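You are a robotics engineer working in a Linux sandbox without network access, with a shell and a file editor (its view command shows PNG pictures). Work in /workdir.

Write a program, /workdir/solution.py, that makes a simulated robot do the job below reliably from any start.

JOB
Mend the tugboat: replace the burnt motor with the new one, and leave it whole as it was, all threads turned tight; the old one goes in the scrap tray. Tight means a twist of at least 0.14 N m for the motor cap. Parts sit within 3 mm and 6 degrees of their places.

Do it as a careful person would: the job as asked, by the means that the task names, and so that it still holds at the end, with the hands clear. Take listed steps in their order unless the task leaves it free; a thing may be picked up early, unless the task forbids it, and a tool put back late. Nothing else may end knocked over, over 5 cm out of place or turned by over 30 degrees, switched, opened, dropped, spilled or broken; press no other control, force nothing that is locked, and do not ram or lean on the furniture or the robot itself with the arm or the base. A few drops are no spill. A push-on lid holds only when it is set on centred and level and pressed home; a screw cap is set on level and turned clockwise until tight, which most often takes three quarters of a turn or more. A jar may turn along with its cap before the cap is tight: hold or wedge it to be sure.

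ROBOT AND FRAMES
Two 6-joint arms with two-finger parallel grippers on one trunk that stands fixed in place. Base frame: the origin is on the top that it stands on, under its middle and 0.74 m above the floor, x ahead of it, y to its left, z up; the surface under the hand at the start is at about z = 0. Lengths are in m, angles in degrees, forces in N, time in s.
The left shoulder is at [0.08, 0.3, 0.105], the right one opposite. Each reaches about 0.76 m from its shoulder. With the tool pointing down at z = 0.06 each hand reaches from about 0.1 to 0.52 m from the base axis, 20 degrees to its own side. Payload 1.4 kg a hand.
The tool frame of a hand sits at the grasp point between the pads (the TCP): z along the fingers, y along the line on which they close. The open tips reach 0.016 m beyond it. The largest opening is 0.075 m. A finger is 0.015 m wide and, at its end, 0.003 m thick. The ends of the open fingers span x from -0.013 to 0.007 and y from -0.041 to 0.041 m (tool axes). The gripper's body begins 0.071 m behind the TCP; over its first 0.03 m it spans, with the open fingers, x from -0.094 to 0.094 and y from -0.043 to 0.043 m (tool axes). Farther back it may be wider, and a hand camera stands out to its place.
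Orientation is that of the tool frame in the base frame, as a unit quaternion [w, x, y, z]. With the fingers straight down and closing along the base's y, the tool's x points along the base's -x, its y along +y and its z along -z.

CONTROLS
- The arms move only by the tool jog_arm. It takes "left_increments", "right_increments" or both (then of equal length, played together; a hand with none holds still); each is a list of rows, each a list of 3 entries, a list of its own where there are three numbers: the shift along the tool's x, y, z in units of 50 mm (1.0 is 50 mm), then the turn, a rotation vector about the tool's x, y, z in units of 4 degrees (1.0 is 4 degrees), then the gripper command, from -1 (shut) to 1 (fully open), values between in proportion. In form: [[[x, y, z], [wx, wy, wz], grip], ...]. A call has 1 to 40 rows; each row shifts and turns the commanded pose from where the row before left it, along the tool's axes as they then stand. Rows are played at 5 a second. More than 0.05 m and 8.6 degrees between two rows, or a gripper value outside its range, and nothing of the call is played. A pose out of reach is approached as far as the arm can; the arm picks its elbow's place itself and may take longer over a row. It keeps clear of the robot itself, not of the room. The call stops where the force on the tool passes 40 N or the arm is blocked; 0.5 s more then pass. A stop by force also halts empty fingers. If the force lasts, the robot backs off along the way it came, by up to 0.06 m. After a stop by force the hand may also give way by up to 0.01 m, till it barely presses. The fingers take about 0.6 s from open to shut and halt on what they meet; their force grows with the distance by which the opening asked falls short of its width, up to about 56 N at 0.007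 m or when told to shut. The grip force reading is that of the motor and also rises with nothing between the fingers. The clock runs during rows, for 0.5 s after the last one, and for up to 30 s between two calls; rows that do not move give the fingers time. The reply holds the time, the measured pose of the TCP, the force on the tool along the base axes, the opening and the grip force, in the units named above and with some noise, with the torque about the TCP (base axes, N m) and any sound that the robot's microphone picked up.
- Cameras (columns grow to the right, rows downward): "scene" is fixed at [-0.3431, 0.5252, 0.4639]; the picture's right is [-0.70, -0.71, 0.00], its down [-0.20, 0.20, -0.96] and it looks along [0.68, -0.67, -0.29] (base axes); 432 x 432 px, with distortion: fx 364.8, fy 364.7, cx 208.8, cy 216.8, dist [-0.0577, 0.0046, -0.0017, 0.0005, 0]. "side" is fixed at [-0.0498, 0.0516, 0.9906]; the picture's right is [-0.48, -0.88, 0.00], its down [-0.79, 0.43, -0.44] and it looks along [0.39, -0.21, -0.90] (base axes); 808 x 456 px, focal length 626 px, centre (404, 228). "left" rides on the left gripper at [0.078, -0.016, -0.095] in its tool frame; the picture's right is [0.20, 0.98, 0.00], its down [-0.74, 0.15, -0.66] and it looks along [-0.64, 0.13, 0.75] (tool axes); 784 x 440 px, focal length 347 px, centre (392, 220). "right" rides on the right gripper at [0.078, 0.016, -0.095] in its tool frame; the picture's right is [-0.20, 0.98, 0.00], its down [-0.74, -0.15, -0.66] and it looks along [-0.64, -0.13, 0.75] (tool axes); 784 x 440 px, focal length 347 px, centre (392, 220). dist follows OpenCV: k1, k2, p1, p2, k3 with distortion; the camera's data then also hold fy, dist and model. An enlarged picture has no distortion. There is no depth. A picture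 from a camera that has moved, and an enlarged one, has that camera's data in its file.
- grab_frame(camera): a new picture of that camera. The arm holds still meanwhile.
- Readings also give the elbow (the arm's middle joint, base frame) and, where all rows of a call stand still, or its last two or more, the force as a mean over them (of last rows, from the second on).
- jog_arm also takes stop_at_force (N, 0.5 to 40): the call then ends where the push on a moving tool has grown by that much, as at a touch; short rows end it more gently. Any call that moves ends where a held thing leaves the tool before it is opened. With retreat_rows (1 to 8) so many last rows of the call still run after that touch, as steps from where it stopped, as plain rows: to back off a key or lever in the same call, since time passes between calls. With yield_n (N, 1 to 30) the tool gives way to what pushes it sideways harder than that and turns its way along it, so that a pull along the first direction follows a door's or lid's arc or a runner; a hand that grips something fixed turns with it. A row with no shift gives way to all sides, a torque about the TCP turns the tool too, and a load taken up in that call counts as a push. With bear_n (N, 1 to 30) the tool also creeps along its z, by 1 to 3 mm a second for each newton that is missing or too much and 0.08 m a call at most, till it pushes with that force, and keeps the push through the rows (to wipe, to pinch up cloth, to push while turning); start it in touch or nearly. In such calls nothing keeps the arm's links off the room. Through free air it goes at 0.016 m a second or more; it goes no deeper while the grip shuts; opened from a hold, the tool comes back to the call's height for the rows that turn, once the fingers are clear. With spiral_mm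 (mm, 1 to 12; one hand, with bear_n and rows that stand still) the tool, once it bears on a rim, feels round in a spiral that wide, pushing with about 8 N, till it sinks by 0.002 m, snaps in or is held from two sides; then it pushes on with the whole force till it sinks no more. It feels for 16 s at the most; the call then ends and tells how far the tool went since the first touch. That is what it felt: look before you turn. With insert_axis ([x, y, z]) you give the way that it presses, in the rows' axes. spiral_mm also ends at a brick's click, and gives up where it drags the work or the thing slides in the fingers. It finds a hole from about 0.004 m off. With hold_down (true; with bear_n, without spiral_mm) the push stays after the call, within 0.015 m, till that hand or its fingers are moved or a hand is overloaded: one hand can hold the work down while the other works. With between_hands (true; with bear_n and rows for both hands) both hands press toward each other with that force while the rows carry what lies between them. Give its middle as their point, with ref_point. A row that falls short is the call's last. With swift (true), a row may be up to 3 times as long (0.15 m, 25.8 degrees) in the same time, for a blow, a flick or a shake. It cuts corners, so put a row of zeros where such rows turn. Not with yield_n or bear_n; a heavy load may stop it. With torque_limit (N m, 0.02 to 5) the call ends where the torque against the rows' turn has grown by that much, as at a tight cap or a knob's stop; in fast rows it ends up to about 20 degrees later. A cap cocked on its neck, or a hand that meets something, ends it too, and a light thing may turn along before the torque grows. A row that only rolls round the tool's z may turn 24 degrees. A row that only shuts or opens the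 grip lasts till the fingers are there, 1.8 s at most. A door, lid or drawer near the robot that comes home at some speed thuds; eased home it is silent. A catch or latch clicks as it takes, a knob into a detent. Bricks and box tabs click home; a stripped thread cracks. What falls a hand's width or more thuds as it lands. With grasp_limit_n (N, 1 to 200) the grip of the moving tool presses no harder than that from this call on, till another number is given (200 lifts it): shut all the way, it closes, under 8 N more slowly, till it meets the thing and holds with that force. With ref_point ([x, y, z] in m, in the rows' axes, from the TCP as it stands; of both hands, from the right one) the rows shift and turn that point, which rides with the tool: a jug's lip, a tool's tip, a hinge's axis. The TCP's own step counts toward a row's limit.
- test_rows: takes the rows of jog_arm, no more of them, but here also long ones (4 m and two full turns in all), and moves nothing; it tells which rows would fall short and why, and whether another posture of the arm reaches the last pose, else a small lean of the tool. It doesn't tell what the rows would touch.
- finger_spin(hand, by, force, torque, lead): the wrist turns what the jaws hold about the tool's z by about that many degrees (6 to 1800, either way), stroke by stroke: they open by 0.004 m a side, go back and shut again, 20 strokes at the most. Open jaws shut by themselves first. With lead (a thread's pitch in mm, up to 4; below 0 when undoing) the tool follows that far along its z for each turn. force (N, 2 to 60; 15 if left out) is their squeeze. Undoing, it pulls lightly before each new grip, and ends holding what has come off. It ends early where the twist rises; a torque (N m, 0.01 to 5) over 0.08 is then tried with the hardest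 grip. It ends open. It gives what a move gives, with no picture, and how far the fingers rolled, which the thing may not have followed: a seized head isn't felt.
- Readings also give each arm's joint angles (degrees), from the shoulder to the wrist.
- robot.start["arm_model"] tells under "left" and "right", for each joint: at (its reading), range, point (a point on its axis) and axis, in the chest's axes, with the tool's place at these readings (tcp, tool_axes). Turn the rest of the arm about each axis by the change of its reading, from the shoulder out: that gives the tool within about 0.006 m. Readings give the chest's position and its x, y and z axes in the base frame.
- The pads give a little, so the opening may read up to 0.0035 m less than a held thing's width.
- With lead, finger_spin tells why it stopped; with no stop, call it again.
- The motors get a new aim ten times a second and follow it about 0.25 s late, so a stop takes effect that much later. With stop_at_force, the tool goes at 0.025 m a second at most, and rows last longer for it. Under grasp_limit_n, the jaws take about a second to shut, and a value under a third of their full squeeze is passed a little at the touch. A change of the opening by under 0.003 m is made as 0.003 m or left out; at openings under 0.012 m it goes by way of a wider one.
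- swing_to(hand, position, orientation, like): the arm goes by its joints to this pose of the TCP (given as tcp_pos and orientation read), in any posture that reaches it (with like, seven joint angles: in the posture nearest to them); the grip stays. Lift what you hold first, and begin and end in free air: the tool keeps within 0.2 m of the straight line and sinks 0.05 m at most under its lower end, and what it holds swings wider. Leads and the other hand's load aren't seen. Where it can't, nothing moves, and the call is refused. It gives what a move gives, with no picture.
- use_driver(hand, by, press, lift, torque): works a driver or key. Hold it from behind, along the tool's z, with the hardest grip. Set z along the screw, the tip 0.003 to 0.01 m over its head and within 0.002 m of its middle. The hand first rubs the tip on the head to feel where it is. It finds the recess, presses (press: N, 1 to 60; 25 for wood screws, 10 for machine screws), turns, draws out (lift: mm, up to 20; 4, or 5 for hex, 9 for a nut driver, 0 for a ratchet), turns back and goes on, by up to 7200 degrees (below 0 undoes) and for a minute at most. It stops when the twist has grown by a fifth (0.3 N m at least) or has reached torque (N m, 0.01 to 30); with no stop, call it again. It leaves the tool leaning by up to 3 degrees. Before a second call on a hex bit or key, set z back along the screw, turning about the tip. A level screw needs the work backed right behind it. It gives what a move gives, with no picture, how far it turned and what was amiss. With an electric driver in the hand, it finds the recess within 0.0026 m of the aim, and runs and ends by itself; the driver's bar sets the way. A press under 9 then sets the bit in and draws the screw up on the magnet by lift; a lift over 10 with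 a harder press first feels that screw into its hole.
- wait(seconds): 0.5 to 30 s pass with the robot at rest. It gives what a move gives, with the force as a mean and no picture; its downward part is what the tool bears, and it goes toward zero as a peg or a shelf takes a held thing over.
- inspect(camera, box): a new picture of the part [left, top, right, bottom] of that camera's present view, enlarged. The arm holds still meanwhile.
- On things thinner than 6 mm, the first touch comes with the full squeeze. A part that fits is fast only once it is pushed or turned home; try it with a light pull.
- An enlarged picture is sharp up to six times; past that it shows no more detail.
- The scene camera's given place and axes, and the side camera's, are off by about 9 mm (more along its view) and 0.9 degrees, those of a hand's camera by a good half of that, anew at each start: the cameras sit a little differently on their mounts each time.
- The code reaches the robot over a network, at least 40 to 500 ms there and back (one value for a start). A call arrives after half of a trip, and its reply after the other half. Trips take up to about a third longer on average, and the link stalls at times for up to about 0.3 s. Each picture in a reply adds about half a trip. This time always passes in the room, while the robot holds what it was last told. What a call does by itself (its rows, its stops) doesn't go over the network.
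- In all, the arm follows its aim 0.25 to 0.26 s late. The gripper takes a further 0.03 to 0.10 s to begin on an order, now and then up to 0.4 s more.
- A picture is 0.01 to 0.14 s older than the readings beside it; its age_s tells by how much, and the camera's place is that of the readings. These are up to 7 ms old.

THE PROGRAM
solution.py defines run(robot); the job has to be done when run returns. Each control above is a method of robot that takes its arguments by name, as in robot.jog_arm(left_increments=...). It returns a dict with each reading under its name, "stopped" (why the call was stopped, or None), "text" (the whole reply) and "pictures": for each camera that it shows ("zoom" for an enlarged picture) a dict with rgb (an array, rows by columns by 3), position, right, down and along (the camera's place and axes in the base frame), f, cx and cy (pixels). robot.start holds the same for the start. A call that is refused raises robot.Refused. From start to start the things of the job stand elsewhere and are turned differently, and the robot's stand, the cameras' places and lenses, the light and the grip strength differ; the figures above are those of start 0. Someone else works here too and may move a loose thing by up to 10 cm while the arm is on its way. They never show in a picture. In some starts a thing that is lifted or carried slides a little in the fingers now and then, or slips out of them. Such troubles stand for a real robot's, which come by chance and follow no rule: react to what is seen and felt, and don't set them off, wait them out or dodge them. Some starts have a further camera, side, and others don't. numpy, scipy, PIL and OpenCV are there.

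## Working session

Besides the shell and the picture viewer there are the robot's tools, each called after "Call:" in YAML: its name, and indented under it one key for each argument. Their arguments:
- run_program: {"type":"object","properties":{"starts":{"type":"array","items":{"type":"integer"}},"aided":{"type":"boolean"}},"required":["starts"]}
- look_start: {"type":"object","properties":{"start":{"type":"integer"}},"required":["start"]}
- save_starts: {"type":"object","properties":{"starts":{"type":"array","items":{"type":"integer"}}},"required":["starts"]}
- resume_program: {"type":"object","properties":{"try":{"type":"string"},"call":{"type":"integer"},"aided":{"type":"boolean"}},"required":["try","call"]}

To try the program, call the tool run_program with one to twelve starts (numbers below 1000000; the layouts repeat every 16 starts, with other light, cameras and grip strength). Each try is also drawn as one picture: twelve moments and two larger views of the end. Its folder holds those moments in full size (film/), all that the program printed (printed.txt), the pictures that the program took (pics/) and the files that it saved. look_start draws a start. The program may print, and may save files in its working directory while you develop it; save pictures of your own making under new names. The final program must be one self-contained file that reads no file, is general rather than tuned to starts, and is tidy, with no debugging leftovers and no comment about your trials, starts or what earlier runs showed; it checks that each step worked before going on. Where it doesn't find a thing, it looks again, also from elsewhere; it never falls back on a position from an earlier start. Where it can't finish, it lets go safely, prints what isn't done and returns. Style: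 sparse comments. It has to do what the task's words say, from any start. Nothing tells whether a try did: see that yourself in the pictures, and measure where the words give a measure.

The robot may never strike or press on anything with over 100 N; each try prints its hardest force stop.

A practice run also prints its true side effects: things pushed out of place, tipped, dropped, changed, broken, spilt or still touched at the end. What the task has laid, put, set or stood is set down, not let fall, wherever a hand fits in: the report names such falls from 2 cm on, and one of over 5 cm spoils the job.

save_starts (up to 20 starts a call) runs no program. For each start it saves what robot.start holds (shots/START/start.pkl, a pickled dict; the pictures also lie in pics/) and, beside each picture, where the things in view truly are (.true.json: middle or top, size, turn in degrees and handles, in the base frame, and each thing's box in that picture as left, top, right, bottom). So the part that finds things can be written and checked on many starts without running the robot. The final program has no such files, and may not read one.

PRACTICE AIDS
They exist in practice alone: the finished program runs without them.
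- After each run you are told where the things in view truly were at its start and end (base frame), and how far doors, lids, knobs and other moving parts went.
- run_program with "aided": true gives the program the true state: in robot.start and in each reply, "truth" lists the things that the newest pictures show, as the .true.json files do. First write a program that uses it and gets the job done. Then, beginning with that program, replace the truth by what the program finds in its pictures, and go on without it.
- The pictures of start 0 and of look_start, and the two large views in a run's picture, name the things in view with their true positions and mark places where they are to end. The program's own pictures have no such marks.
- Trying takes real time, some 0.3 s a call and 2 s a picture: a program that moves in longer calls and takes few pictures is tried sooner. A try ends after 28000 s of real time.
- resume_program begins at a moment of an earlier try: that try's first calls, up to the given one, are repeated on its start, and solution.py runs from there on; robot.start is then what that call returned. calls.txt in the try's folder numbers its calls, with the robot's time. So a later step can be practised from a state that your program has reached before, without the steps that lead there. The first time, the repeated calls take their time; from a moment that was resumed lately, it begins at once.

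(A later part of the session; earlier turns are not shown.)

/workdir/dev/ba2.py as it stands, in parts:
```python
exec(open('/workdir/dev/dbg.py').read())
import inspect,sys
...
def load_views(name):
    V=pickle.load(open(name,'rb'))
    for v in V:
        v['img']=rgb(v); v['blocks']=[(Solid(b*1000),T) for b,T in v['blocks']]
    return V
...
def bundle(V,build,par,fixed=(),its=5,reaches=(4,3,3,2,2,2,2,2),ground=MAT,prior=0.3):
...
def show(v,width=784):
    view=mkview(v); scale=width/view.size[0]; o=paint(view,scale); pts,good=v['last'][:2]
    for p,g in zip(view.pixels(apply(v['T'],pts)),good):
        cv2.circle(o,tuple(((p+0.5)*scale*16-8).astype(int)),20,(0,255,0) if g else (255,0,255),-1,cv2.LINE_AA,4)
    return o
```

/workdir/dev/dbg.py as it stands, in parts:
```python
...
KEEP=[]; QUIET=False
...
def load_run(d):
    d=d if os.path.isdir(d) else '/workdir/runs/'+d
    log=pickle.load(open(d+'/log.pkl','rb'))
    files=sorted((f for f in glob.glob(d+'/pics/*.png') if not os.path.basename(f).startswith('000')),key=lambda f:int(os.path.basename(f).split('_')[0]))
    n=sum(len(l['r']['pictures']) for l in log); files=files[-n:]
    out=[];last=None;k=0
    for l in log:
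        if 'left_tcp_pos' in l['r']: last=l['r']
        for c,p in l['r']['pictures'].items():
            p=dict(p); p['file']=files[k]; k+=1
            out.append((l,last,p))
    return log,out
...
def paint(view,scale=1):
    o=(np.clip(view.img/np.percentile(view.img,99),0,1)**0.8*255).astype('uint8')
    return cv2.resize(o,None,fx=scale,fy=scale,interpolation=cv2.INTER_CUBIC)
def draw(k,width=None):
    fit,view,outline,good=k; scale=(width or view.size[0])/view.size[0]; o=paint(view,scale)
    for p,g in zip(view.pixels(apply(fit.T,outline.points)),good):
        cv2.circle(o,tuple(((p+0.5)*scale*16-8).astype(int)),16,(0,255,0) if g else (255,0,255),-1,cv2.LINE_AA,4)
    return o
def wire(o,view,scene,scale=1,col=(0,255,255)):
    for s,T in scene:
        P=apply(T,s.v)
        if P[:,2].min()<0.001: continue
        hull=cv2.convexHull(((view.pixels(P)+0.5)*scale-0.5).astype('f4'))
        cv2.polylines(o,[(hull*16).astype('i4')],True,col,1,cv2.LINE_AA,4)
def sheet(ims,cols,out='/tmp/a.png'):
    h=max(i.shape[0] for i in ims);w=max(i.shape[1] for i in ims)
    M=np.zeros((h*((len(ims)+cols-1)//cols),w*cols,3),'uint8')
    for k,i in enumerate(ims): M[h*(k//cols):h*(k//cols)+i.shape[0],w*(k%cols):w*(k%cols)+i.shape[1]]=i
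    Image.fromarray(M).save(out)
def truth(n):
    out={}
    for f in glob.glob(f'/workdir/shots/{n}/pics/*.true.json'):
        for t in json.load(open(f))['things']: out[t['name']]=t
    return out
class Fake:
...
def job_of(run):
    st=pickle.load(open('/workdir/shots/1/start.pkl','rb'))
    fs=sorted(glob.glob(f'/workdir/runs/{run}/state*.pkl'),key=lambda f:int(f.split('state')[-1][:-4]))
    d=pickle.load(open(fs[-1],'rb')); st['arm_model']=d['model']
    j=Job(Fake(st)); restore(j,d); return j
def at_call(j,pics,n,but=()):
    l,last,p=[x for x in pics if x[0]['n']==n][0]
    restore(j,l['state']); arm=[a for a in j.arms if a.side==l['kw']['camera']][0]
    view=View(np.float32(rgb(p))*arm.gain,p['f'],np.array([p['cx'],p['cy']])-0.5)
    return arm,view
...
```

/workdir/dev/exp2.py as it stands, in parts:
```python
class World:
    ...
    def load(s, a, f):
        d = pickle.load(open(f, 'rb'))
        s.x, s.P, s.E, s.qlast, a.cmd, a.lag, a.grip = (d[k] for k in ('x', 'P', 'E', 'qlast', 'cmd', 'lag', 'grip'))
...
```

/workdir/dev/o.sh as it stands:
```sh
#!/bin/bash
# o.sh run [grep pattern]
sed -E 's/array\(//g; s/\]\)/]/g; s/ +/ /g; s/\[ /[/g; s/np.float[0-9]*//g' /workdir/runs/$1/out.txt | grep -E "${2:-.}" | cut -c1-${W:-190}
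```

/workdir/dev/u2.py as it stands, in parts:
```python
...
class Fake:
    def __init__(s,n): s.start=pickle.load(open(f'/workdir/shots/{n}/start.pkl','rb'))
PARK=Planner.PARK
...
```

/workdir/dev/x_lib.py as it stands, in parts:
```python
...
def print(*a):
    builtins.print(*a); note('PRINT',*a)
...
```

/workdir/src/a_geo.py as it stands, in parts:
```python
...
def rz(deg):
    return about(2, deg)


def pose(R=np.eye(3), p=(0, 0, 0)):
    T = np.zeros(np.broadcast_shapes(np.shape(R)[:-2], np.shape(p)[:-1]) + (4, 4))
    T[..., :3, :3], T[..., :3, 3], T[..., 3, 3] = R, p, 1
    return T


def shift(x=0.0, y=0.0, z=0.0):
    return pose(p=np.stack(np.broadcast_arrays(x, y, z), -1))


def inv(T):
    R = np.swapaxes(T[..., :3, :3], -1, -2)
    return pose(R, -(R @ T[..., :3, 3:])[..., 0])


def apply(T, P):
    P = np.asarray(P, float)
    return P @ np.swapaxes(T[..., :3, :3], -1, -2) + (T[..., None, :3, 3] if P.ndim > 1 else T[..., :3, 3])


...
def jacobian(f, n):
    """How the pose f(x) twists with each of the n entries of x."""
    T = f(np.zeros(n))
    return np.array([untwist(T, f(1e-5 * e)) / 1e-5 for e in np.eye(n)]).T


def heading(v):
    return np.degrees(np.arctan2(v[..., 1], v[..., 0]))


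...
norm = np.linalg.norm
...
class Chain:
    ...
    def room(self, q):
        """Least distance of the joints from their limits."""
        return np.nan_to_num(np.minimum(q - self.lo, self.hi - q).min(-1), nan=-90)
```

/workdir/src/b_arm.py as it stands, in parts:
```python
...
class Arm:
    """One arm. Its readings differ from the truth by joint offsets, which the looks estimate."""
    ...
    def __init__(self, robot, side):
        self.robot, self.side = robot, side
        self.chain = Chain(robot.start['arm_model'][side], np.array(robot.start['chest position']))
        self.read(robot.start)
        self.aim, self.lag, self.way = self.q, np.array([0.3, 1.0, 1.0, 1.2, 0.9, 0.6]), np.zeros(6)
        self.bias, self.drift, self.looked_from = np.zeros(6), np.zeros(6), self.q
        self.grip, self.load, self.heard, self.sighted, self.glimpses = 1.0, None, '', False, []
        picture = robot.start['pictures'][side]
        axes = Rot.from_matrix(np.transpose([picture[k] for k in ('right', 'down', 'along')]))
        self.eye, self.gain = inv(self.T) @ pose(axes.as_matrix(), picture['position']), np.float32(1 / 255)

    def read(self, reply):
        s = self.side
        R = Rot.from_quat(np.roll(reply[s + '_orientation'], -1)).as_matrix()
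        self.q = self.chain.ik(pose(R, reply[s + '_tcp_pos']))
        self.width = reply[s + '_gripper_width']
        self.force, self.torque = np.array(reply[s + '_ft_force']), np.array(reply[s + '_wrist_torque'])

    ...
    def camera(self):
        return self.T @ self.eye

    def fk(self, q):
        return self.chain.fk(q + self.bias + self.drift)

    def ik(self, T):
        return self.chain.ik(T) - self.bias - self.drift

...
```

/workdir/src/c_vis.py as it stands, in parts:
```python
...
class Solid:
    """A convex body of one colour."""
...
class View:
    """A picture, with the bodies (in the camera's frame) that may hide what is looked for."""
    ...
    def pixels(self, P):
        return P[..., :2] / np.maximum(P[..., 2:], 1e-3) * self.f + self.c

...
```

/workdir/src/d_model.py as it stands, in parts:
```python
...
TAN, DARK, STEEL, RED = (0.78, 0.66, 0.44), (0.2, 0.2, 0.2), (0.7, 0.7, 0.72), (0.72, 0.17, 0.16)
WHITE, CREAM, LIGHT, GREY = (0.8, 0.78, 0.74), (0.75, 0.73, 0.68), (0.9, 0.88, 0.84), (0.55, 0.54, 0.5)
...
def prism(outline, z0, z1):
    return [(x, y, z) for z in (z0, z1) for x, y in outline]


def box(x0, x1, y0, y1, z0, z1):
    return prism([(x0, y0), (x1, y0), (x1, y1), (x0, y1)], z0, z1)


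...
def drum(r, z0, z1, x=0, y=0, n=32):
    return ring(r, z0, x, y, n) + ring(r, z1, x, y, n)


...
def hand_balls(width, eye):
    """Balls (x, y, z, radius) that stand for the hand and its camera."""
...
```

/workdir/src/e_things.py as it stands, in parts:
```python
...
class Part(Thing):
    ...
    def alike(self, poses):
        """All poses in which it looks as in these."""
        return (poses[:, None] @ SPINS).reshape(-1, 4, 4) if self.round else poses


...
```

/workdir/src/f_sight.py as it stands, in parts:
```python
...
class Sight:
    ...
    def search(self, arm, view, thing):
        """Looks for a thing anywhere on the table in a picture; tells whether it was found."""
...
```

```bash
cd /workdir; cat > /tmp/t.py <<'E'
exec(open('/workdir/dev/dbg.py').read())
ims=[]
for n in (2,3,5,7,12,19,21,6):
    st=pickle.load(open(f'/workdir/shots/{n}/start.pkl','rb')); t=truth(n)['boat cabin']
    B=pose(rz(t['yaw']),[*t['centre'][:2],0]); p=st['pictures']['right']
    cam=pose(np.transpose([p[k] for k in('right','down','along')]),p['position'])
    v=View(np.float32(p['rgb'])/255,p['f'],np.array([p['cx'],p['cy']])); o=paint(v)
    for x,col in((0.45,(255,0,0)),(0.5,(0,255,0)),(0.55,(0,0,255)),(0.6,(255,255,0))):
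        P=apply(inv(cam)@B,[[x,y,0] for y in np.arange(-0.4,0.4,0.01)]); 
        for u in v.pixels(P[P[:,2]>0.02]):
            if abs(u).max()<3000: cv2.circle(o,tuple(u.astype(int)),2,col,-1)
    cv2.putText(o,f'{n} {t["centre"][:2]}',(5,25),0,0.9,(255,0,255),2); ims.append(cv2.resize(o,None,fx=0.5,fy=0.5,interpolation=cv2.INTER_AREA))
sheet(ims,4)
E
python3 /tmp/t.py
```

```text
(no output)
```

View /tmp/a.png

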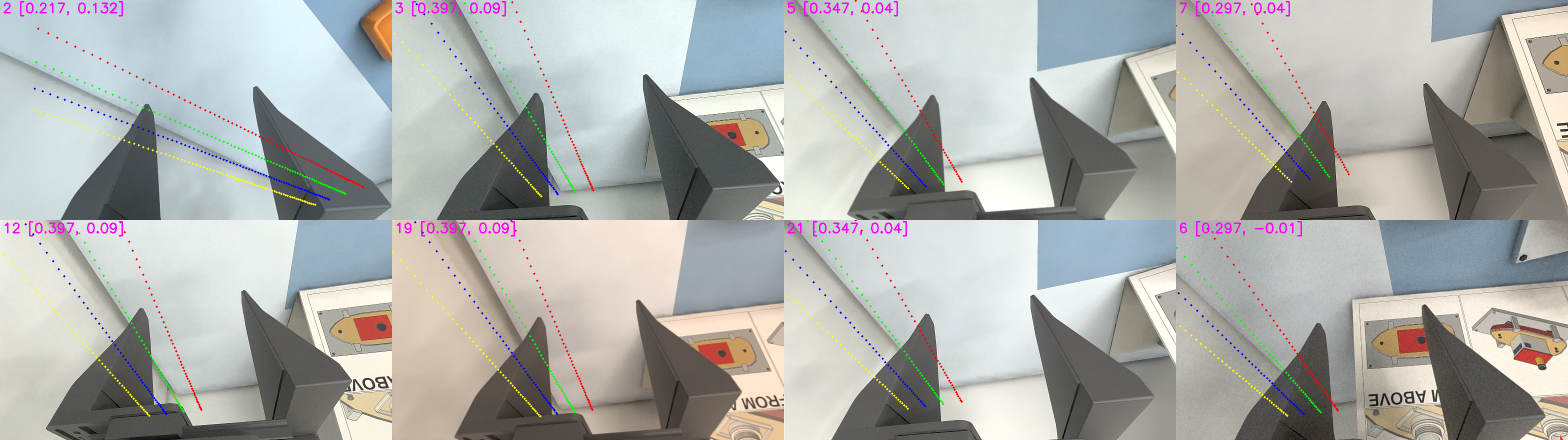

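```bash
cd /workdir; cat > /tmp/t.py <<'E'
exec(open('/workdir/dev/dbg.py').read())
def wrench_J(ch,q):
    T=ch.fk(q); J=jacobian(lambda x: ch.fk(q+np.degrees(x)),6); R=T[:3,:3]
    return np.r_[R@J[:3],R@J[3:]]
h=np.load('/workdir/runs/021_start1/h.npy')
log=pickle.load(open('/workdir/runs/021_start1/log.pkl','rb'))
L=[l['r'] for l in log if 'right_tcp_pos' in l['r']][-len(h):]
a=Arm(Fake(pickle.load(open('/workdir/shots/1/start.pkl','rb'))),'right'); tau=[]
for r in L:
    a.read(r); tau.append(wrench_J(a.chain,a.q).T@np.r_[a.force,a.torque])
tau=np.array(tau); e=h[:,:6]-h[:,6:]
for i in range(6):
    k,b=np.polyfit(e[:,i],tau[:,i],1); print(i,round(k,3),round(b/k,2),round(np.std(tau[:,i]-k*e[:,i]-b)/abs(k),3))
# run 031: torque left after free moves
for run in('031_start3','031_start6','031_start7'):
    log=pickle.load(open(f'/workdir/runs/{run}/log.pkl','rb')); j=job_of(run)
    for a in j.arms:
        t=[]
        for l in log:
            if a.side+'_increments' in l['kw'] and len(l['kw'])==1:
                a.read(l['r']); t.append(wrench_J(a.chain,a.q).T@np.r_[a.force,a.torque])
        if len(t)>20: print(run,a.side,len(t),np.percentile(t,15,axis=0),np.percentile(t,85,axis=0),'lag',a.lag)
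E
python3 /tmp/t.py; W=170 dev/o.sh 031_start3 'press|pull |insert cabin|robot: heard' | cut -d' ' -f2- | sed 's/TRUE.*//' | sed -n '1,13p;36,60p'
```

```text
0 -1.203 0.04 0.146
1 0.567 0.31 0.279
2 -1.994 0.15 0.173
3 1.13 -0.03 0.22
4 -0.047 0.49 1.943
5 0.257 -0.04 0.189
031_start3 left 231 [-0.53 -4.38 -4.43 -1.46 -0.17 -0.39] [0.65 1.5  3.25 2.36 0.28 0.33] lag [0.18 1.44 1.05 1.32 0.75 0.83]
031_start6 right 87 [-0.55 -1.01 -2.43 -1.76 -0.17 -0.14] [0.38 1.28 2.72 1.82 0.21 0.13] lag [0.2  1.19 0.76 1.28 1.14 0.83]
031_start6 left 61 [-0.35 -1.07 -2.52 -2.13 -0.27 -0.3 ] [0.38 1.33 2.01 1.32 0.16 0.29] lag [0.21 1.09 0.96 0.93 1.04 0.94]
031_start7 left 103 [-0.44 -1.07 -1.13 -0.18 -0.19 -0.34] [0.49 1.41 2.91 2.05 0.2  0.19] lag [0.49 1.52 1.14 1.44 1.26 0.92]
robot: heard: pop
insert cabin (0, 0) [0.64 -0.53 1.49 5.67 -11.68 4.32] [7.1 -4.7 6.6] 
press [5.3 -4.2 8.9] [0.24 0.27 -0.08] [0.14 -0.29 0.43 -8.19 -5.84 2.63]
press [5.7 -2.8 10.5] [0.25 0.31 -0.1 ] [0.1 -0.49 0.9 -13.81 -8.6 3.5 ]
press [4.2 -1.9 10.9] [0.27 0.3 -0.13] [-0.14 -0.41 2.1 -16.39 -17.26 5.08]
press [3.7 -2.1 13.4] [0.23 0.35 -0.16] [-0.03 -0.61 2.42 -20.67 -21.97 5.62]
press [3.7 -1.9 14.1] [0.2 0.38 -0.21] [0.01 -0.81 2.53 -23.47 -24.75 6.01]
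press [2. -0.6 15.9] [0.19 0.4 -0.22] [0.02 -0.9 2.88 -27.46 -29.22 7.97]
press [2. 0.3 17.6] [0.15 0.5 -0.21] [-0.25 -1.21 3.33 -30.26 -34.77 8.27]
press [0.8 0.5 18.2] [0.11 0.54 -0.3 ] [-0.25 -1.21 3.69 -33.14 -40.91 8.53]
press [1.3 0.8 20.2] [0.08 0.6 -0.33] [-0.18 -1.22 4.23 -34.52 -45.09 8.63]
press [-0.3 1.9 22.3] [0.06 0.61 -0.3 ] [-0.42 -1.32 4.77 -38.53 -49.56 10.59]
press [0.5 2.6 23.3] [0.1 0.67 -0.3 ] [-0.57 -1.42 4.96 -39.91 -53.72 10.69]
press [4.8 -1.2 11.9] [0.33 0.36 -0.1 ] [-0.21 -0.31 1.19 -10.54 -9.01 4.94]
press [3.9 -0.4 13.4] [0.33 0.4 -0.18] [0.28 -0.5 1.31 -11.59 -13.55 6.44]
press [2.9 0.5 15. ] [0.32 0.44 -0.18] [0.46 -0.6 1.69 -17.13 -16.3 7.61]
press [2.8 0.9 16.4] [0.28 0.39 -0.23] [0.46 -0.71 2.15 -18.53 -17.66 7.87]
press [1.2 1.8 18.5] [0.25 0.44 -0.25] [0.29 -1.01 2.72 -23.51 -23.94 11.65]
press [1.3 1.8 19.3] [0.25 0.48 -0.27] [0.25 -1.31 3.13 -27.37 -31.22 13.68]
press [0.9 2.6 19.8] [0.25 0.52 -0.32] [-0.16 -1.44 3.91 -26.7 -36.78 16.22]
press [0. 3.6 22.4] [0.23 0.54 -0.35] [-0.07 -1.44 4.37 -28.15 -44.4 16.22]
press [-1. 3.9 23.8] [0.21 0.63 -0.4 ] [0.01 -1.56 4.81 -28.23 -50.65 15.96]
press [-0.2 4.6 23.7] [0.16 0.67 -0.43] [0.01 -1.65 5.05 -31. -53.39 16.48]
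pull [-8.2 4. -4.7] [-1.59 -1.8 -5.69 6.94 1.36 -1.54]
insert cabin (0, 0) [0.05 -0.32 1.39 -2.28 -5.55 -4.28] [-1.5 0.7 1.7] 
press [-1.4 0.6 3.4] [0.18 0.14 0.03] [0.54 0.39 0.18 -1.77 -1.73 -1.09]
press [-0.8 0.4 4.5] [0.2 0.18 0.04] [0.51 0.48 0.32 -1.77 -1.73 -1.09]
press [1.2 -0.8 7.4] [0.33 0.27 -0.01] [0.44 0.48 0.6 -1.79 -1.72 -1.09]
press [2.9 0. 11.3] [0.43 0.31 -0.04] [0.32 0.56 1.04 -0.09 -6.27 -0.26]
press [3.2 -0.1 13.5] [0.36 0.33 -0.11] [0.14 0.34 1.74 -0.15 -11.73 -0.47]
press [3. 0.7 15.9] [0.37 0.38 -0.12] [-0.1 -0.06 2.37 -2.29 -18.04 2.75]
press [2.2 2.2 16.7] [0.34 0.4 -0.18] [-0.19 -0.17 3.06 -5.19 -27.01 3.11]
press [1.7 1.4 17.1] [0.32 0.4 -0.23] [-0.39 -0.47 3.55 -4.91 -32.91 4.25]
press [0.7 3.4 19.4] [0.3 0.49 -0.25] [-0.63 -0.67 3.96 -7.38 -38.78 6.11]
press [-0.5 4.6 20.6] [0.32 0.42 -0.2 ] [-0.46 -0.9 4.68 -6.46 -43.25 4.2 ]
robot: heard: snap
press [-0.6 4.7 20.7] [0.3 0.96 -0.45] heard: snap [0.3 -1.03 5.7 -7.34 -54.92 0.98]
pull [-8.6 2.6 -7. ] [-0.39 -1.12 2.3 19.77 -1.41 -8.18]
```

```bash
cd /workdir; cat > /tmp/t.py <<'E'
exec(open('/workdir/dev/ba2.py').read())
half = [(-90.8, 15.7), (-85.2, 27.8), (-72, 35.4), (-30, 37.4), (20.2, 37.4), (52, 33.4), (77.5, 21.6), (95.3, 5.8)]
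par=dict(bow=98.5,rw=2.8,rz0=40.4,rz1=43.9,px=112.1,py=55.7,pz=9.7,cr=20.15,cz=55.5,nr=16.5,nz=65,br=12.3,x0=28.6,x1=32,y0=20,y1=23,kz=48.3,kz0=46.5,kx=31.5,ky=22.5,
 sx=106.7,sy=50.4,sr=3.7,sz=11.5,a0=-56.4,a1=50.2,aw=6,ay0=32.2,ay1=50.2,az0=45,az1=48.6,b0=-72.4,b1=76.3,bR=4.25,bz0=53,bz1=54)
for i,(x,y) in enumerate(half): par[f'hx{i}']=x; par[f'hy{i}']=y
def build(**p):
    globals().update({'_'+k:v for k,v in p.items()})
    half=[(p[f'hx{i}'],p[f'hy{i}']) for i in range(8)]
    deck = np.array([(x, -y) for x, y in half] + [(_bow, 0)] + half[::-1])
    out = (np.roll(deck, -1, 0) - deck) @ [[0, -1], [1, 0]]
    out /= norm(out, axis=1)[:, None]
    rail = deck + _rw * (out + np.roll(out, 1, 0)) / (1 + (out * np.roll(out, 1, 0)).sum(1))[:, None]
    parts = [Solid(box(-_px, _px, -_py, _py, 0, _pz), STEEL),
             Solid(prism(deck, 43, 44), TAN), Solid(prism(rail, _rz0, _rz1), DARK),
             Solid(prism(rail * 0.97, 39, 40) + prism(rail * [0.8, 0.5], 14, 15), RED, False),
             Solid(drum(_cr, 44, _cz), WHITE), Solid(drum(_nr, _cz, _nz), WHITE),
             Solid(drum(_br, _nz, _nz+0.02), GREY,BORE)]
    for s in (-1, 1):
        parts += [Solid(box(s*_x0,s*_kx,-_y0,_y0,_kz0,_kz0+.01)+box(s*_x0,s*(_x0+.3),-_y0,_y0,_kz-.01,_kz), LIGHT),
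                  Solid(box(-_x0,_x0,s*_y0,s*_ky,_kz0,_kz0+.01)+box(-_x0,_x0,s*_y0,s*(_y0+.3),_kz-.01,_kz), LIGHT)] if V2 else \
                 [Solid(box(s*_x0,s*_kx,-_y0,_y0,_kz-.01,_kz), LIGHT),Solid(box(-_x0,_x0,s*_y0,s*_ky,_kz-.01,_kz), LIGHT)]
        parts += [Solid(box(s*_x0,s*_x1,-_y0,_y0,44,_kz0), GREY,SIDE),Solid(box(-_x0,_x0,s*_y0,s*_y1,44,_kz0), GREY,SIDE)]
        parts += [Solid(drum(_sr, _pz, _sz, x, s * _sy, 12), DARK) for x in (-_sx, _sx)]
        for x in (_a0, _a1):
            parts += [Solid(box(x - _aw, x + _aw, s * _ay0, s * _ay1, _az0, _az1), STEEL),
                      Solid(box(x - _aw, x + _aw, s * 42, s * _ay1, _pz, _az0), STEEL, False)]
    for x in (_b0, _b1):
        parts += [Solid(drum(_bR, _bz0, _bz1, x, 0, 12), DARK), Solid(drum(3, 44, _bz0, x, 0, 8), DARK, False)]
    return parts
V=load_views('/workdir/dev/boatviews.pkl')[::2]
for V2,SIDE,BORE in((0,True,True),(1,True,True)):
    print(V2,SIDE); bundle(V,build,par,fixed=('rz1','px','ay1','bz0')+tuple(k for k in par if k[0]=='h'),its=6)
    if V2==0: ims=[show(v,1568)[:450,450:1150] for v in (V[4],V[20],V[35])]
sheet(ims+[show(v,1568)[:450,450:1150] for v in (V[4],V[20],V[35])],3)
E
time python3 /tmp/t.py | grep -v '^[0-4] share'
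```

```text
0 True
5 share [0.63 0.75 0.78 0.8 ]
bow=98.48(-0.02±0.08) rw=2.84(+0.04±0.01) rz0=40.73(+0.33±0.07) py=55.84(+0.14±0.03) pz=9.69(-0.01±0.04) cr=20.17(+0.02±0.03) cz=55.35(-0.15±0.13) nr=16.25(-0.25±0.06) nz=66.02(+1.02±0.06) br=12.73(+0.43±0.05) x0=29.04(+0.44±0.02) x1=32.53(+0.53±0.05) y0=20.35(+0.35±0.02) y1=23.52(+0.52±0.04) kz=48.88(+0.58±0.03) kz0=46.52(+0.02±0.26) kx=31.18(-0.32±0.03) ky=22.17(-0.33±0.04) sx=106.67(-0.03±0.06) sy=50.37(-0.03±0.05) sr=3.70(+0.00±0.04) sz=11.61(+0.11±0.10) a0=-56.37(+0.03±0.03) a1=50.28(+0.08±0.04) aw=5.99(-0.01±0.02) ay0=32.22(+0.02±0.04) az0=44.99(-0.01±0.10) az1=48.70(+0.10±0.04) b0=-72.42(-0.02±0.04) b1=76.48(+0.18±0.05) bR=4.14(-0.11±0.03) bz1=53.93(-0.07±0.06)
{0: (2131, 0.83), 1: (3251, 0.99), 2: (4435, 0.9), 4: (1147, 0.64), 5: (209, 0.63), 6: (404, 0.9), 7: (1261, 0.65), 8: (1459, 0.58), 9: (714, 0.41), 10: (965, 0.5), 11: (121, 0.97), 12: (144, 0.99), 13: (519, 0.77), 15: (444, 0.86), 17: (900, 0.97), 18: (938, 0.83), 19: (466, 0.34), 20: (533, 0.25), 21: (53, 0.89), 22: (144, 0.98), 23: (639, 0.61), 25: (466, 0.68), 27: (295, 0.92), 29: (189, 0.94)}
1 True
5 share [0.62 0.77 0.81 0.86]
bow=98.48(-0.02±0.08) rw=2.85(+0.05±0.01) rz0=40.79(+0.39±0.07) py=55.84(+0.14±0.03) pz=9.69(-0.01±0.04) cr=20.16(+0.01±0.03) cz=55.41(-0.09±0.14) nr=16.26(-0.24±0.07) nz=66.07(+1.07±0.06) br=12.75(+0.45±0.05) x0=29.15(+0.55±0.03) x1=32.51(+0.51±0.05) y0=20.46(+0.46±0.03) y1=23.46(+0.46±0.04) kz=49.08(+0.78±0.04) kz0=47.33(+0.83±0.03) kx=32.55(+1.05±0.03) ky=23.45(+0.95±0.02) sx=106.66(-0.04±0.06) sy=50.37(-0.03±0.05) sr=3.70(+0.00±0.04) sz=11.62(+0.12±0.10) a0=-56.36(+0.04±0.03) a1=50.29(+0.09±0.04) aw=5.99(-0.01±0.02) ay0=32.18(-0.02±0.04) az0=45.00(-0.00±0.10) az1=48.71(+0.11±0.04) b0=-72.41(-0.01±0.04) b1=76.49(+0.19±0.05)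 bR=4.13(-0.12±0.03) bz1=53.96(-0.04±0.06)
{0: (2130, 0.83), 1: (3247, 0.99), 2: (4430, 0.9), 4: (1147, 0.62), 5: (209, 0.59), 6: (407, 0.9), 7: (1262, 0.83), 8: (1662, 0.93), 9: (539, 0.5), 10: (800, 0.58), 11: (121, 0.97), 12: (145, 0.99), 13: (519, 0.76), 15: (446, 0.86), 17: (880, 0.54), 18: (1008, 0.59), 19: (387, 0.36), 20: (409, 0.3), 21: (54, 0.87), 22: (145, 0.97), 23: (641, 0.61), 25: (468, 0.68), 27: (298, 0.91), 29: (189, 0.94)}
real	0m59.455s
user	1m35.607s
sys	0m0.833s
```

View /tmp/a.png

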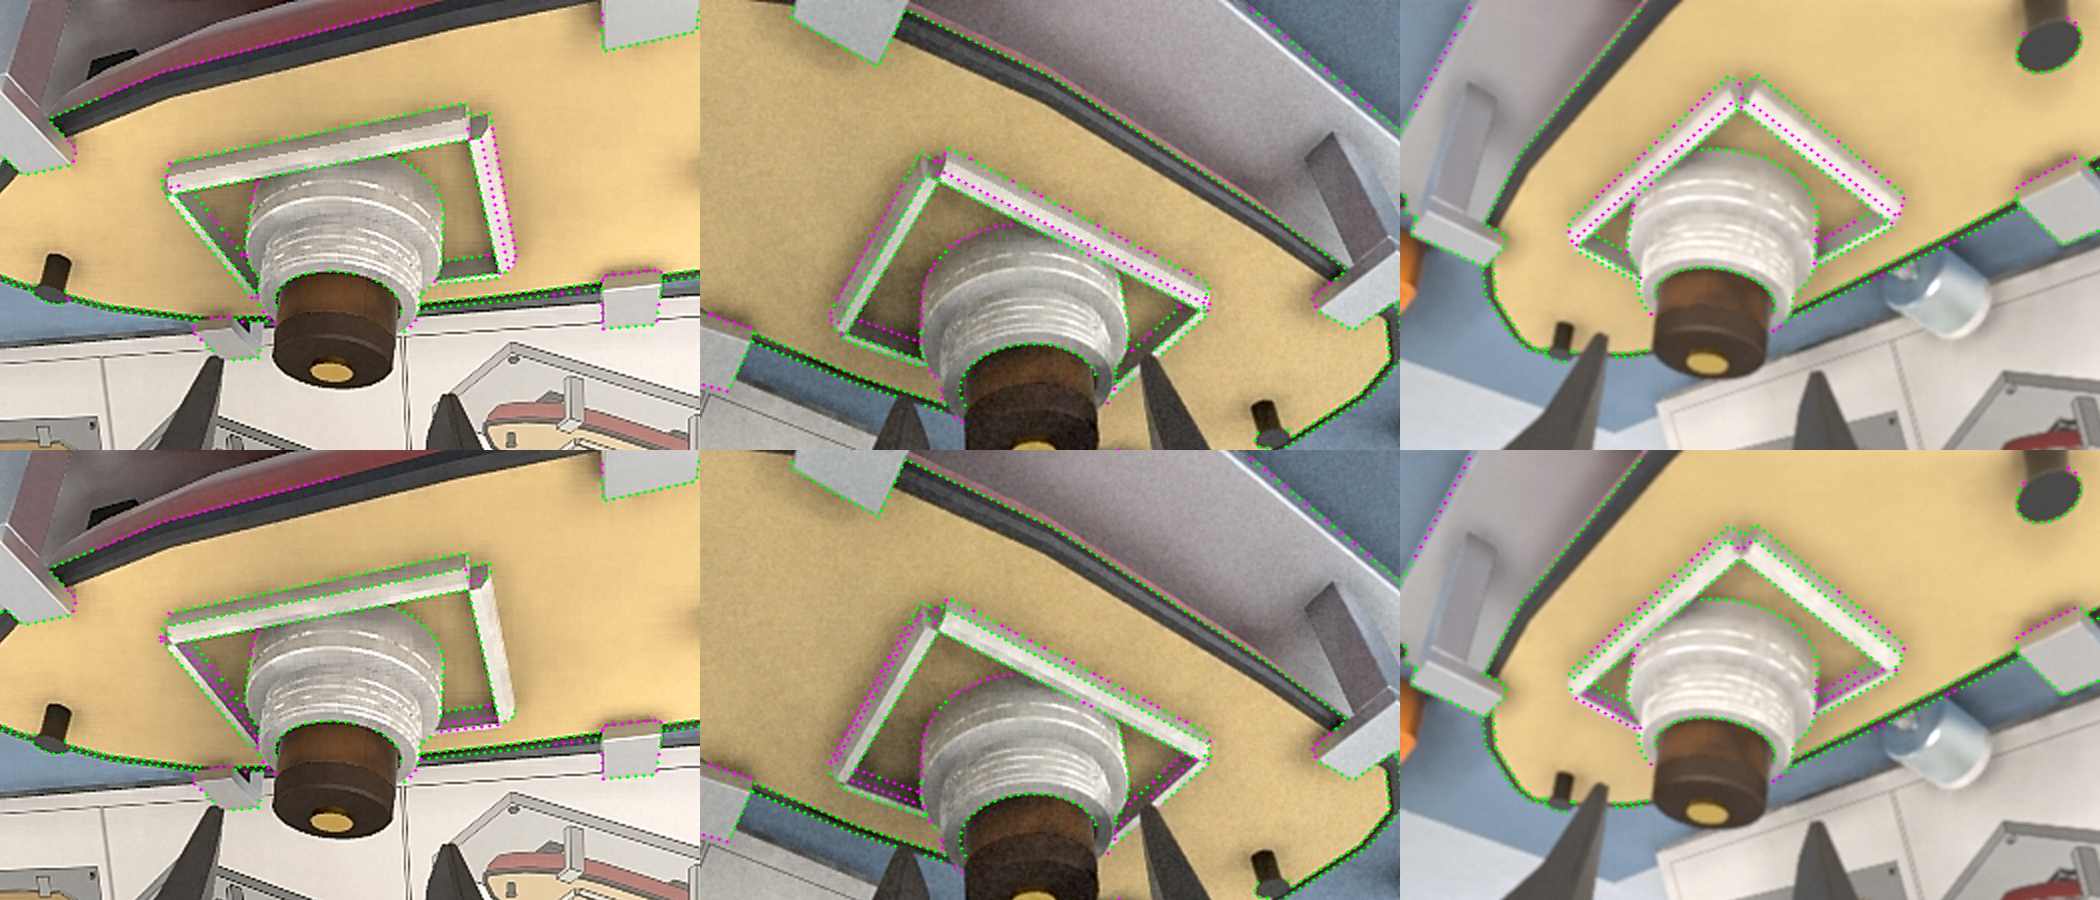

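```bash
cd /workdir; cat runs/031_start7/pics/008_right.json | tr -d ' \n' | cut -c1-420; echo; dev/o.sh 031_start7 'leaflet|clutter|new motor' | head -8; cat dev/u2.py | head -30; cat > /tmp/t.py <<'E'
exec(open('/workdir/dev/dbg.py').read())
j=job_of('031_start7'); log,pics=load_run('031_start7')
print('new',j.new.place,j.new.T[:3,2],'in boat',apply(inv(j.boat.T),j.new.place),(inv(j.boat.T)@j.new.T)[:3,2],'boat',j.boat.T[:3,3],heading(j.boat.T[:3,0]))
t=truth(7); print(t['new motor'],t['leaflet'])
ims=[]
for l,_,p in pics[4:9]:
    arm,view=at_call(j,pics,l['n']); o=paint(view); cam=arm.camera
    j2=job_of('031_start7'); wire(o,view,[(s,inv(cam)@j2.boat.T@T) for s,T in j2.fixtures[:1]]+[(s,inv(cam)@j2.new.T) for s in j2.new.bulk]); ims.append(o)
j=job_of('031_start0'); log,pics=load_run('031_start0')
arm,view=at_call(j,pics,27); ims.append(paint(view))
sheet([cv2.resize(i,(588,330)) for i in ims],3)
E
python3 /tmp/t.py
```

```text
[0] STEP find the boat, the tray and the new motor
[8] search new motor [(0.24, [374., 37.]), (0.24, [374., 36.]), (0.2, [20., 6.]), (0.19, [79., 190.]), (0.19, [168., 176.]), (0.19, [41., 187.]), (0.18, [-33., 54.]), (0.18, [383., 47.]), (0
[9] try new motor 0.9 182
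[9] see new motor 0.9 182 [1.8 -4.1 0.2 -202.2 -9.9 0.2]
[16] clutter [[[-186.0, -138.0], [-126.0, -138.0], [-126.0, -102.0], [-186.0, -102.0]]]
[16] leaflet [0. 0.11] [-0.4 0.2]
[243] STEP put the new motor in
[243] PRINT Trying again: no grasp was found for the new motor.
exec(open('/workdir/dev/dbg.py').read())
import sys
class Fake:
    def __init__(s,n): s.start=pickle.load(open(f'/workdir/shots/{n}/start.pkl','rb'))
PARK=Planner.PARK
def setup(n):
    tr=truth(n); S=Planner(Fake(n))
    for a in S.arms: a.q=a.posture(PARK); a.sighted=True
    c=tr[[k for k in tr if 'cap' in k or 'burnt' in k or 'cabin' in k][0]]
    b=tr['cabin'] if 'cabin' in tr else c
    yaw=tr['scrap tray']['yaw']; yaw=-45 if n%16==2 else -90
    L={0:(.297,-.16),1:(.297,-.11),2:(.217,.132),3:(.397,.09),4:(.397,-.01),5:(.347,.04),6:(.297,-.01),7:(.297,.04),8:(.247,.04),9:(.347,.04),10:(.347,.04),11:(.397,-.01),12:(.397,.09),13:(.397,.09),14:(.297,-.11),15:(.397,.09)}
    B=pose(rz(yaw),[*L[n%16],0]); S.boat.put(B)
    for p in(S.cabin,S.cap,S.old): p.put(B@p.seat,S.boat)
    t=tr['scrap tray']; S.tray.put(pose(rz(t['yaw']),[*t['centre'][:2],0]))
    m=tr['new motor']
    if m['centre'][2]<0.015: S.new.put(pose(rz(m['yaw']+FLIP),[*m['centre'][:2],0])@lying(.0352,.012)[0])
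    else: S.new.put(shift(*m['centre'][:2],0))
    lf=min((t for f in glob.glob(f'/workdir/shots/{n}/pics/*.true.json') for t in json.load(open(f))['things'] if t['name']=='leaflet'),key=lambda t:norm(np.array(t['centre'])-B[:3,3])); LF=pose(rz(lf['yaw']),[*lf['centre'][:2],0])
    ch=S.chart; ch.seen[:]=True; ch.bare[:]=(abs(ch.x)<.25)&(ch.y>-.195)&(ch.y<.118)&(apply(inv(LF)@B,ch.points)[...,1]<-.0965)
    ch.bare&=~((abs(ch.x+.16)<.033)&(abs(ch.y+.12)<.018)); hid=(abs(ch.x)<.117)&(abs(ch.y)<.061)
    for th,h in((S.tray,(.055,.045)),(S.new,(.022,.022))):
        P=apply(inv(pose(th.T[:3,:3] if th is S.tray else np.eye(3),th.place))@B,ch.points); hid|=(abs(P[...,0])<h[0])&(abs(P[...,1])<h[1])
    ch.bare&=~hid; ch.seen&=~hid
    global QUIET; q=QUIET; QUIET=True; S.fixtures=ch.leaflets()+ch.clutter(); QUIET=q
    return S
FLIP=float(os.environ.get('FLIP',90))
def move(S,part,targets,extra,on=None):
    for k in range(3):
        t=time.time(); arm,G,tg,ex=S.choose(part,targets,extra); t1=time.time()-t
new [0.39 0.03 0.01] [ 1.    0.06 -0.01] in boat [0.01 0.08 0.01] [-0.04  1.   -0.01] boat [ 0.31  0.04 -0.  ] -88.7354048997139
{'name': 'new motor', 'centre': [0.391, 0.028, 0.012], 'size': [0.024, 0.024, 0.035], 'yaw': 91.0, 'tilt': 90, 'foot_top_z': [-0.005, 0.028]} {'name': 'leaflet', 'centre': [0.531, 0.63, 0.133], 'size': [0.42, 0.193, 0.265], 'yaw': -90.0, 'tilt': 0, 'foot_top_z': [0.0, 0.265], 'box': [507, 192, 784, 440]}cat: runs/031_start7/pics/008_right.json: No such file or directory
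```

View /tmp/a.png

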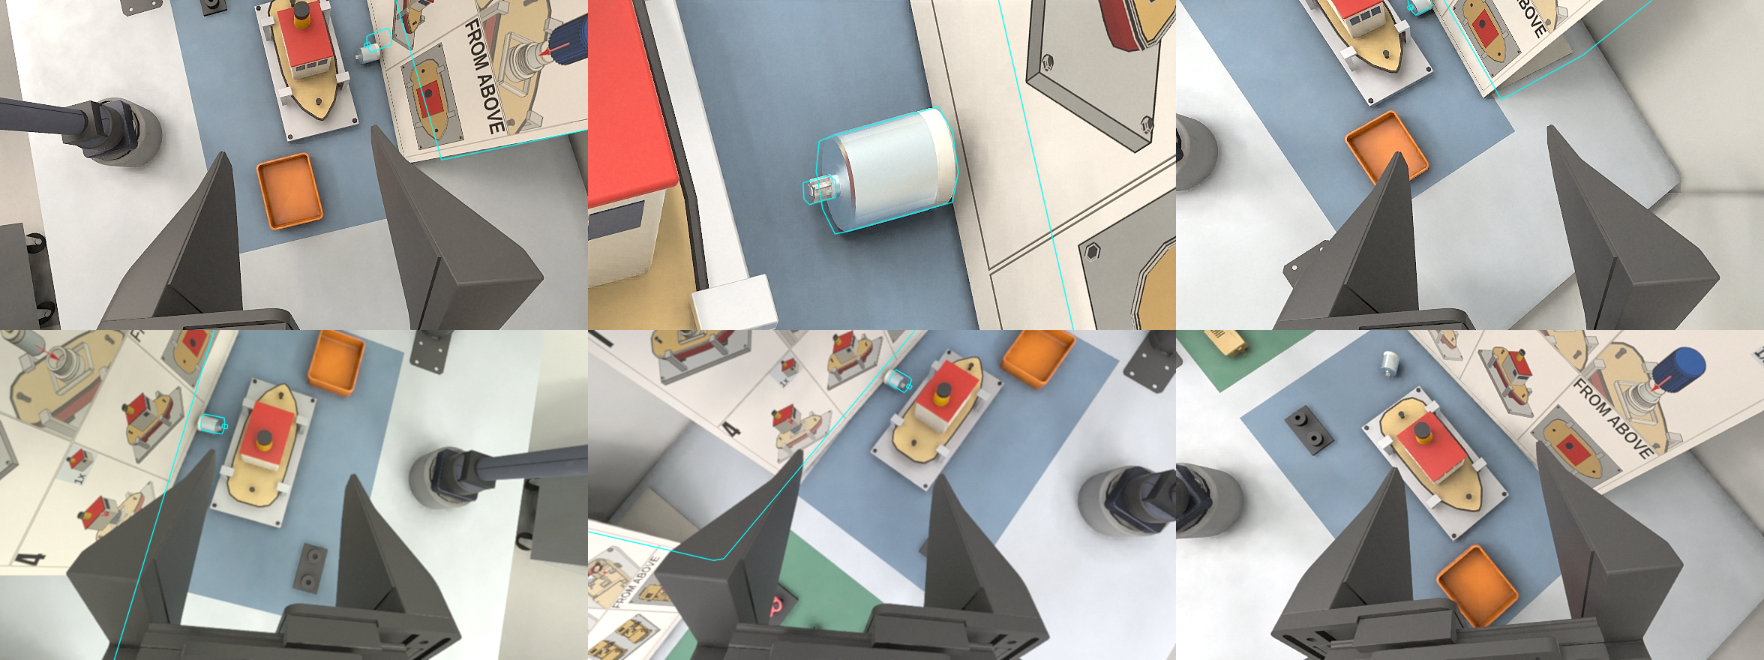

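```bash
cd /workdir; ls runs/031_start7/pics | sed -n 9,12p; cat runs/031_start7/pics/001_right.json | tr -d ' \n' | cut -c1-420; echo; cat > /tmp/t.py <<'E'
exec(open('/workdir/dev/dbg.py').read())
np.set_printoptions(precision=1)
j=job_of('031_start7'); m=j.new
print('in boat',apply(inv(j.boat.T),m.place)*1e3,'leaflet',j.fixtures[0][1][:2,3]*1e3,heading(j.fixtures[0][1][:3,0]))
here=m.alike(m.T[None])
for arm in j.arms:
    G=here[:,None]@m.grasps; out=[]
    for s,g in zip(*np.nonzero((abs(G[...,2,1])<0.12)&(G[...,2,2]<0))):
        q=arm.ik(shift(z=np.array([0,m.rise]))@G[s,g]); room=arm.chain.room(q).min()
        gaps=np.minimum(*[j.gaps(arm,at[None],m.opening,m) for at in q])[0]
        out.append((gaps.min(),s,g,room,gaps.argmin(),(inv(j.boat.T)@G[s,g])[:3,2]*100,(inv(j.boat.T)@G[s,g])[:3,0]*100))
    for o in sorted(out,key=lambda o:-o[0] if o[0]==o[0] else 9)[:6]: print(arm.side,round(o[0]*1e3,1),*o[1:3],round(o[3]),'ball',(hand_balls(m.opening,arm.eye)[min(o[4],64)]*1e3).round(),*o[5:])
j=job_of('031_start0'); log,pics=load_run('031_start0')
arm,view=at_call(j,pics,27); j.search(arm,view,j.tray); print(view.f,arm.camera[:3,3]); sheet([draw(k,784) for k in KEEP[-8:] if k[1].size[0]>300][:2],2)
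E
python3 /tmp/t.py
```

```text
001_right.json
001_right.png
004_right.json
004_right.png
{"position":[0.3221,-0.2781,0.2228],"right":[0.2117,0.9772,0.0192],"down":[0.7488,-0.1748,0.6394],"along":[0.6282,-0.1209,-0.7686],"f":347.1,"cx":392.0,"cy":220.0,"age_s":0.046}

in boat [ 8.4 79.3 12.8] leaflet [  3.9 111.9] -2.0
right -1.9 1 19 17 ball [ 7. 24. 16.  0.] [-25.7  -2.  -96.6] [ 96.6   3.6 -25.7]
right -2.0 2 19 35 ball [ 7. 24. 16.  0.] [-49.8  -2.9 -86.7] [ 86.6   3.  -49.9]
right -2.2 23 20 -18 ball [  7. -24.  16.   0.] [ 26.    0.1 -96.6] [-96.5  -4.1 -26. ]
right -2.3 0 20 -12 ball [  7. -24.  16.   0.] [   0.2   -1.  -100. ] [-99.9  -4.   -0.1]
right -2.3 1 20 -8 ball [  7. -24.  16.   0.] [-25.7  -2.  -96.6] [-96.6  -3.6  25.7]
right -3.3 3 19 51 ball [  7.  44. -48.   3.] [-70.5  -3.5 -70.8] [ 70.8   2.1 -70.6]
left -1.2 12 18 46 ball [  94.  -14. -113.   23.] [ -1.8  49.1 -87.1] [  3.5 -87.  -49.1]
left -1.8 0 19 -7 ball [ 7. 24. 16.  0.] [   0.2   -1.  -100. ] [99.9  4.   0.1]
left -1.9 1 19 -13 ball [ 7. 24. 16.  0.] [-25.7  -2.  -96.6] [ 96.6   3.6 -25.7]
left -2.0 2 19 -21 ball [ 7. 24. 16.  0.] [-49.8  -2.9 -86.7] [ 86.6   3.  -49.9]
left -2.1 21 20 53 ball [  7. -24.  16.   0.] [ 70.8   2.1 -70.6] [-70.5  -3.5 -70.8]
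left -2.2 22 20 44 ball [  7. -24.  16.   0.] [ 50.1   1.1 -86.5] [-86.4  -4.  -50.1]
search tray [(0.18, array([ 224., -326.]))]
try tray 0.94 29
347.1 [ 0.3 -0.2  0.4]
```

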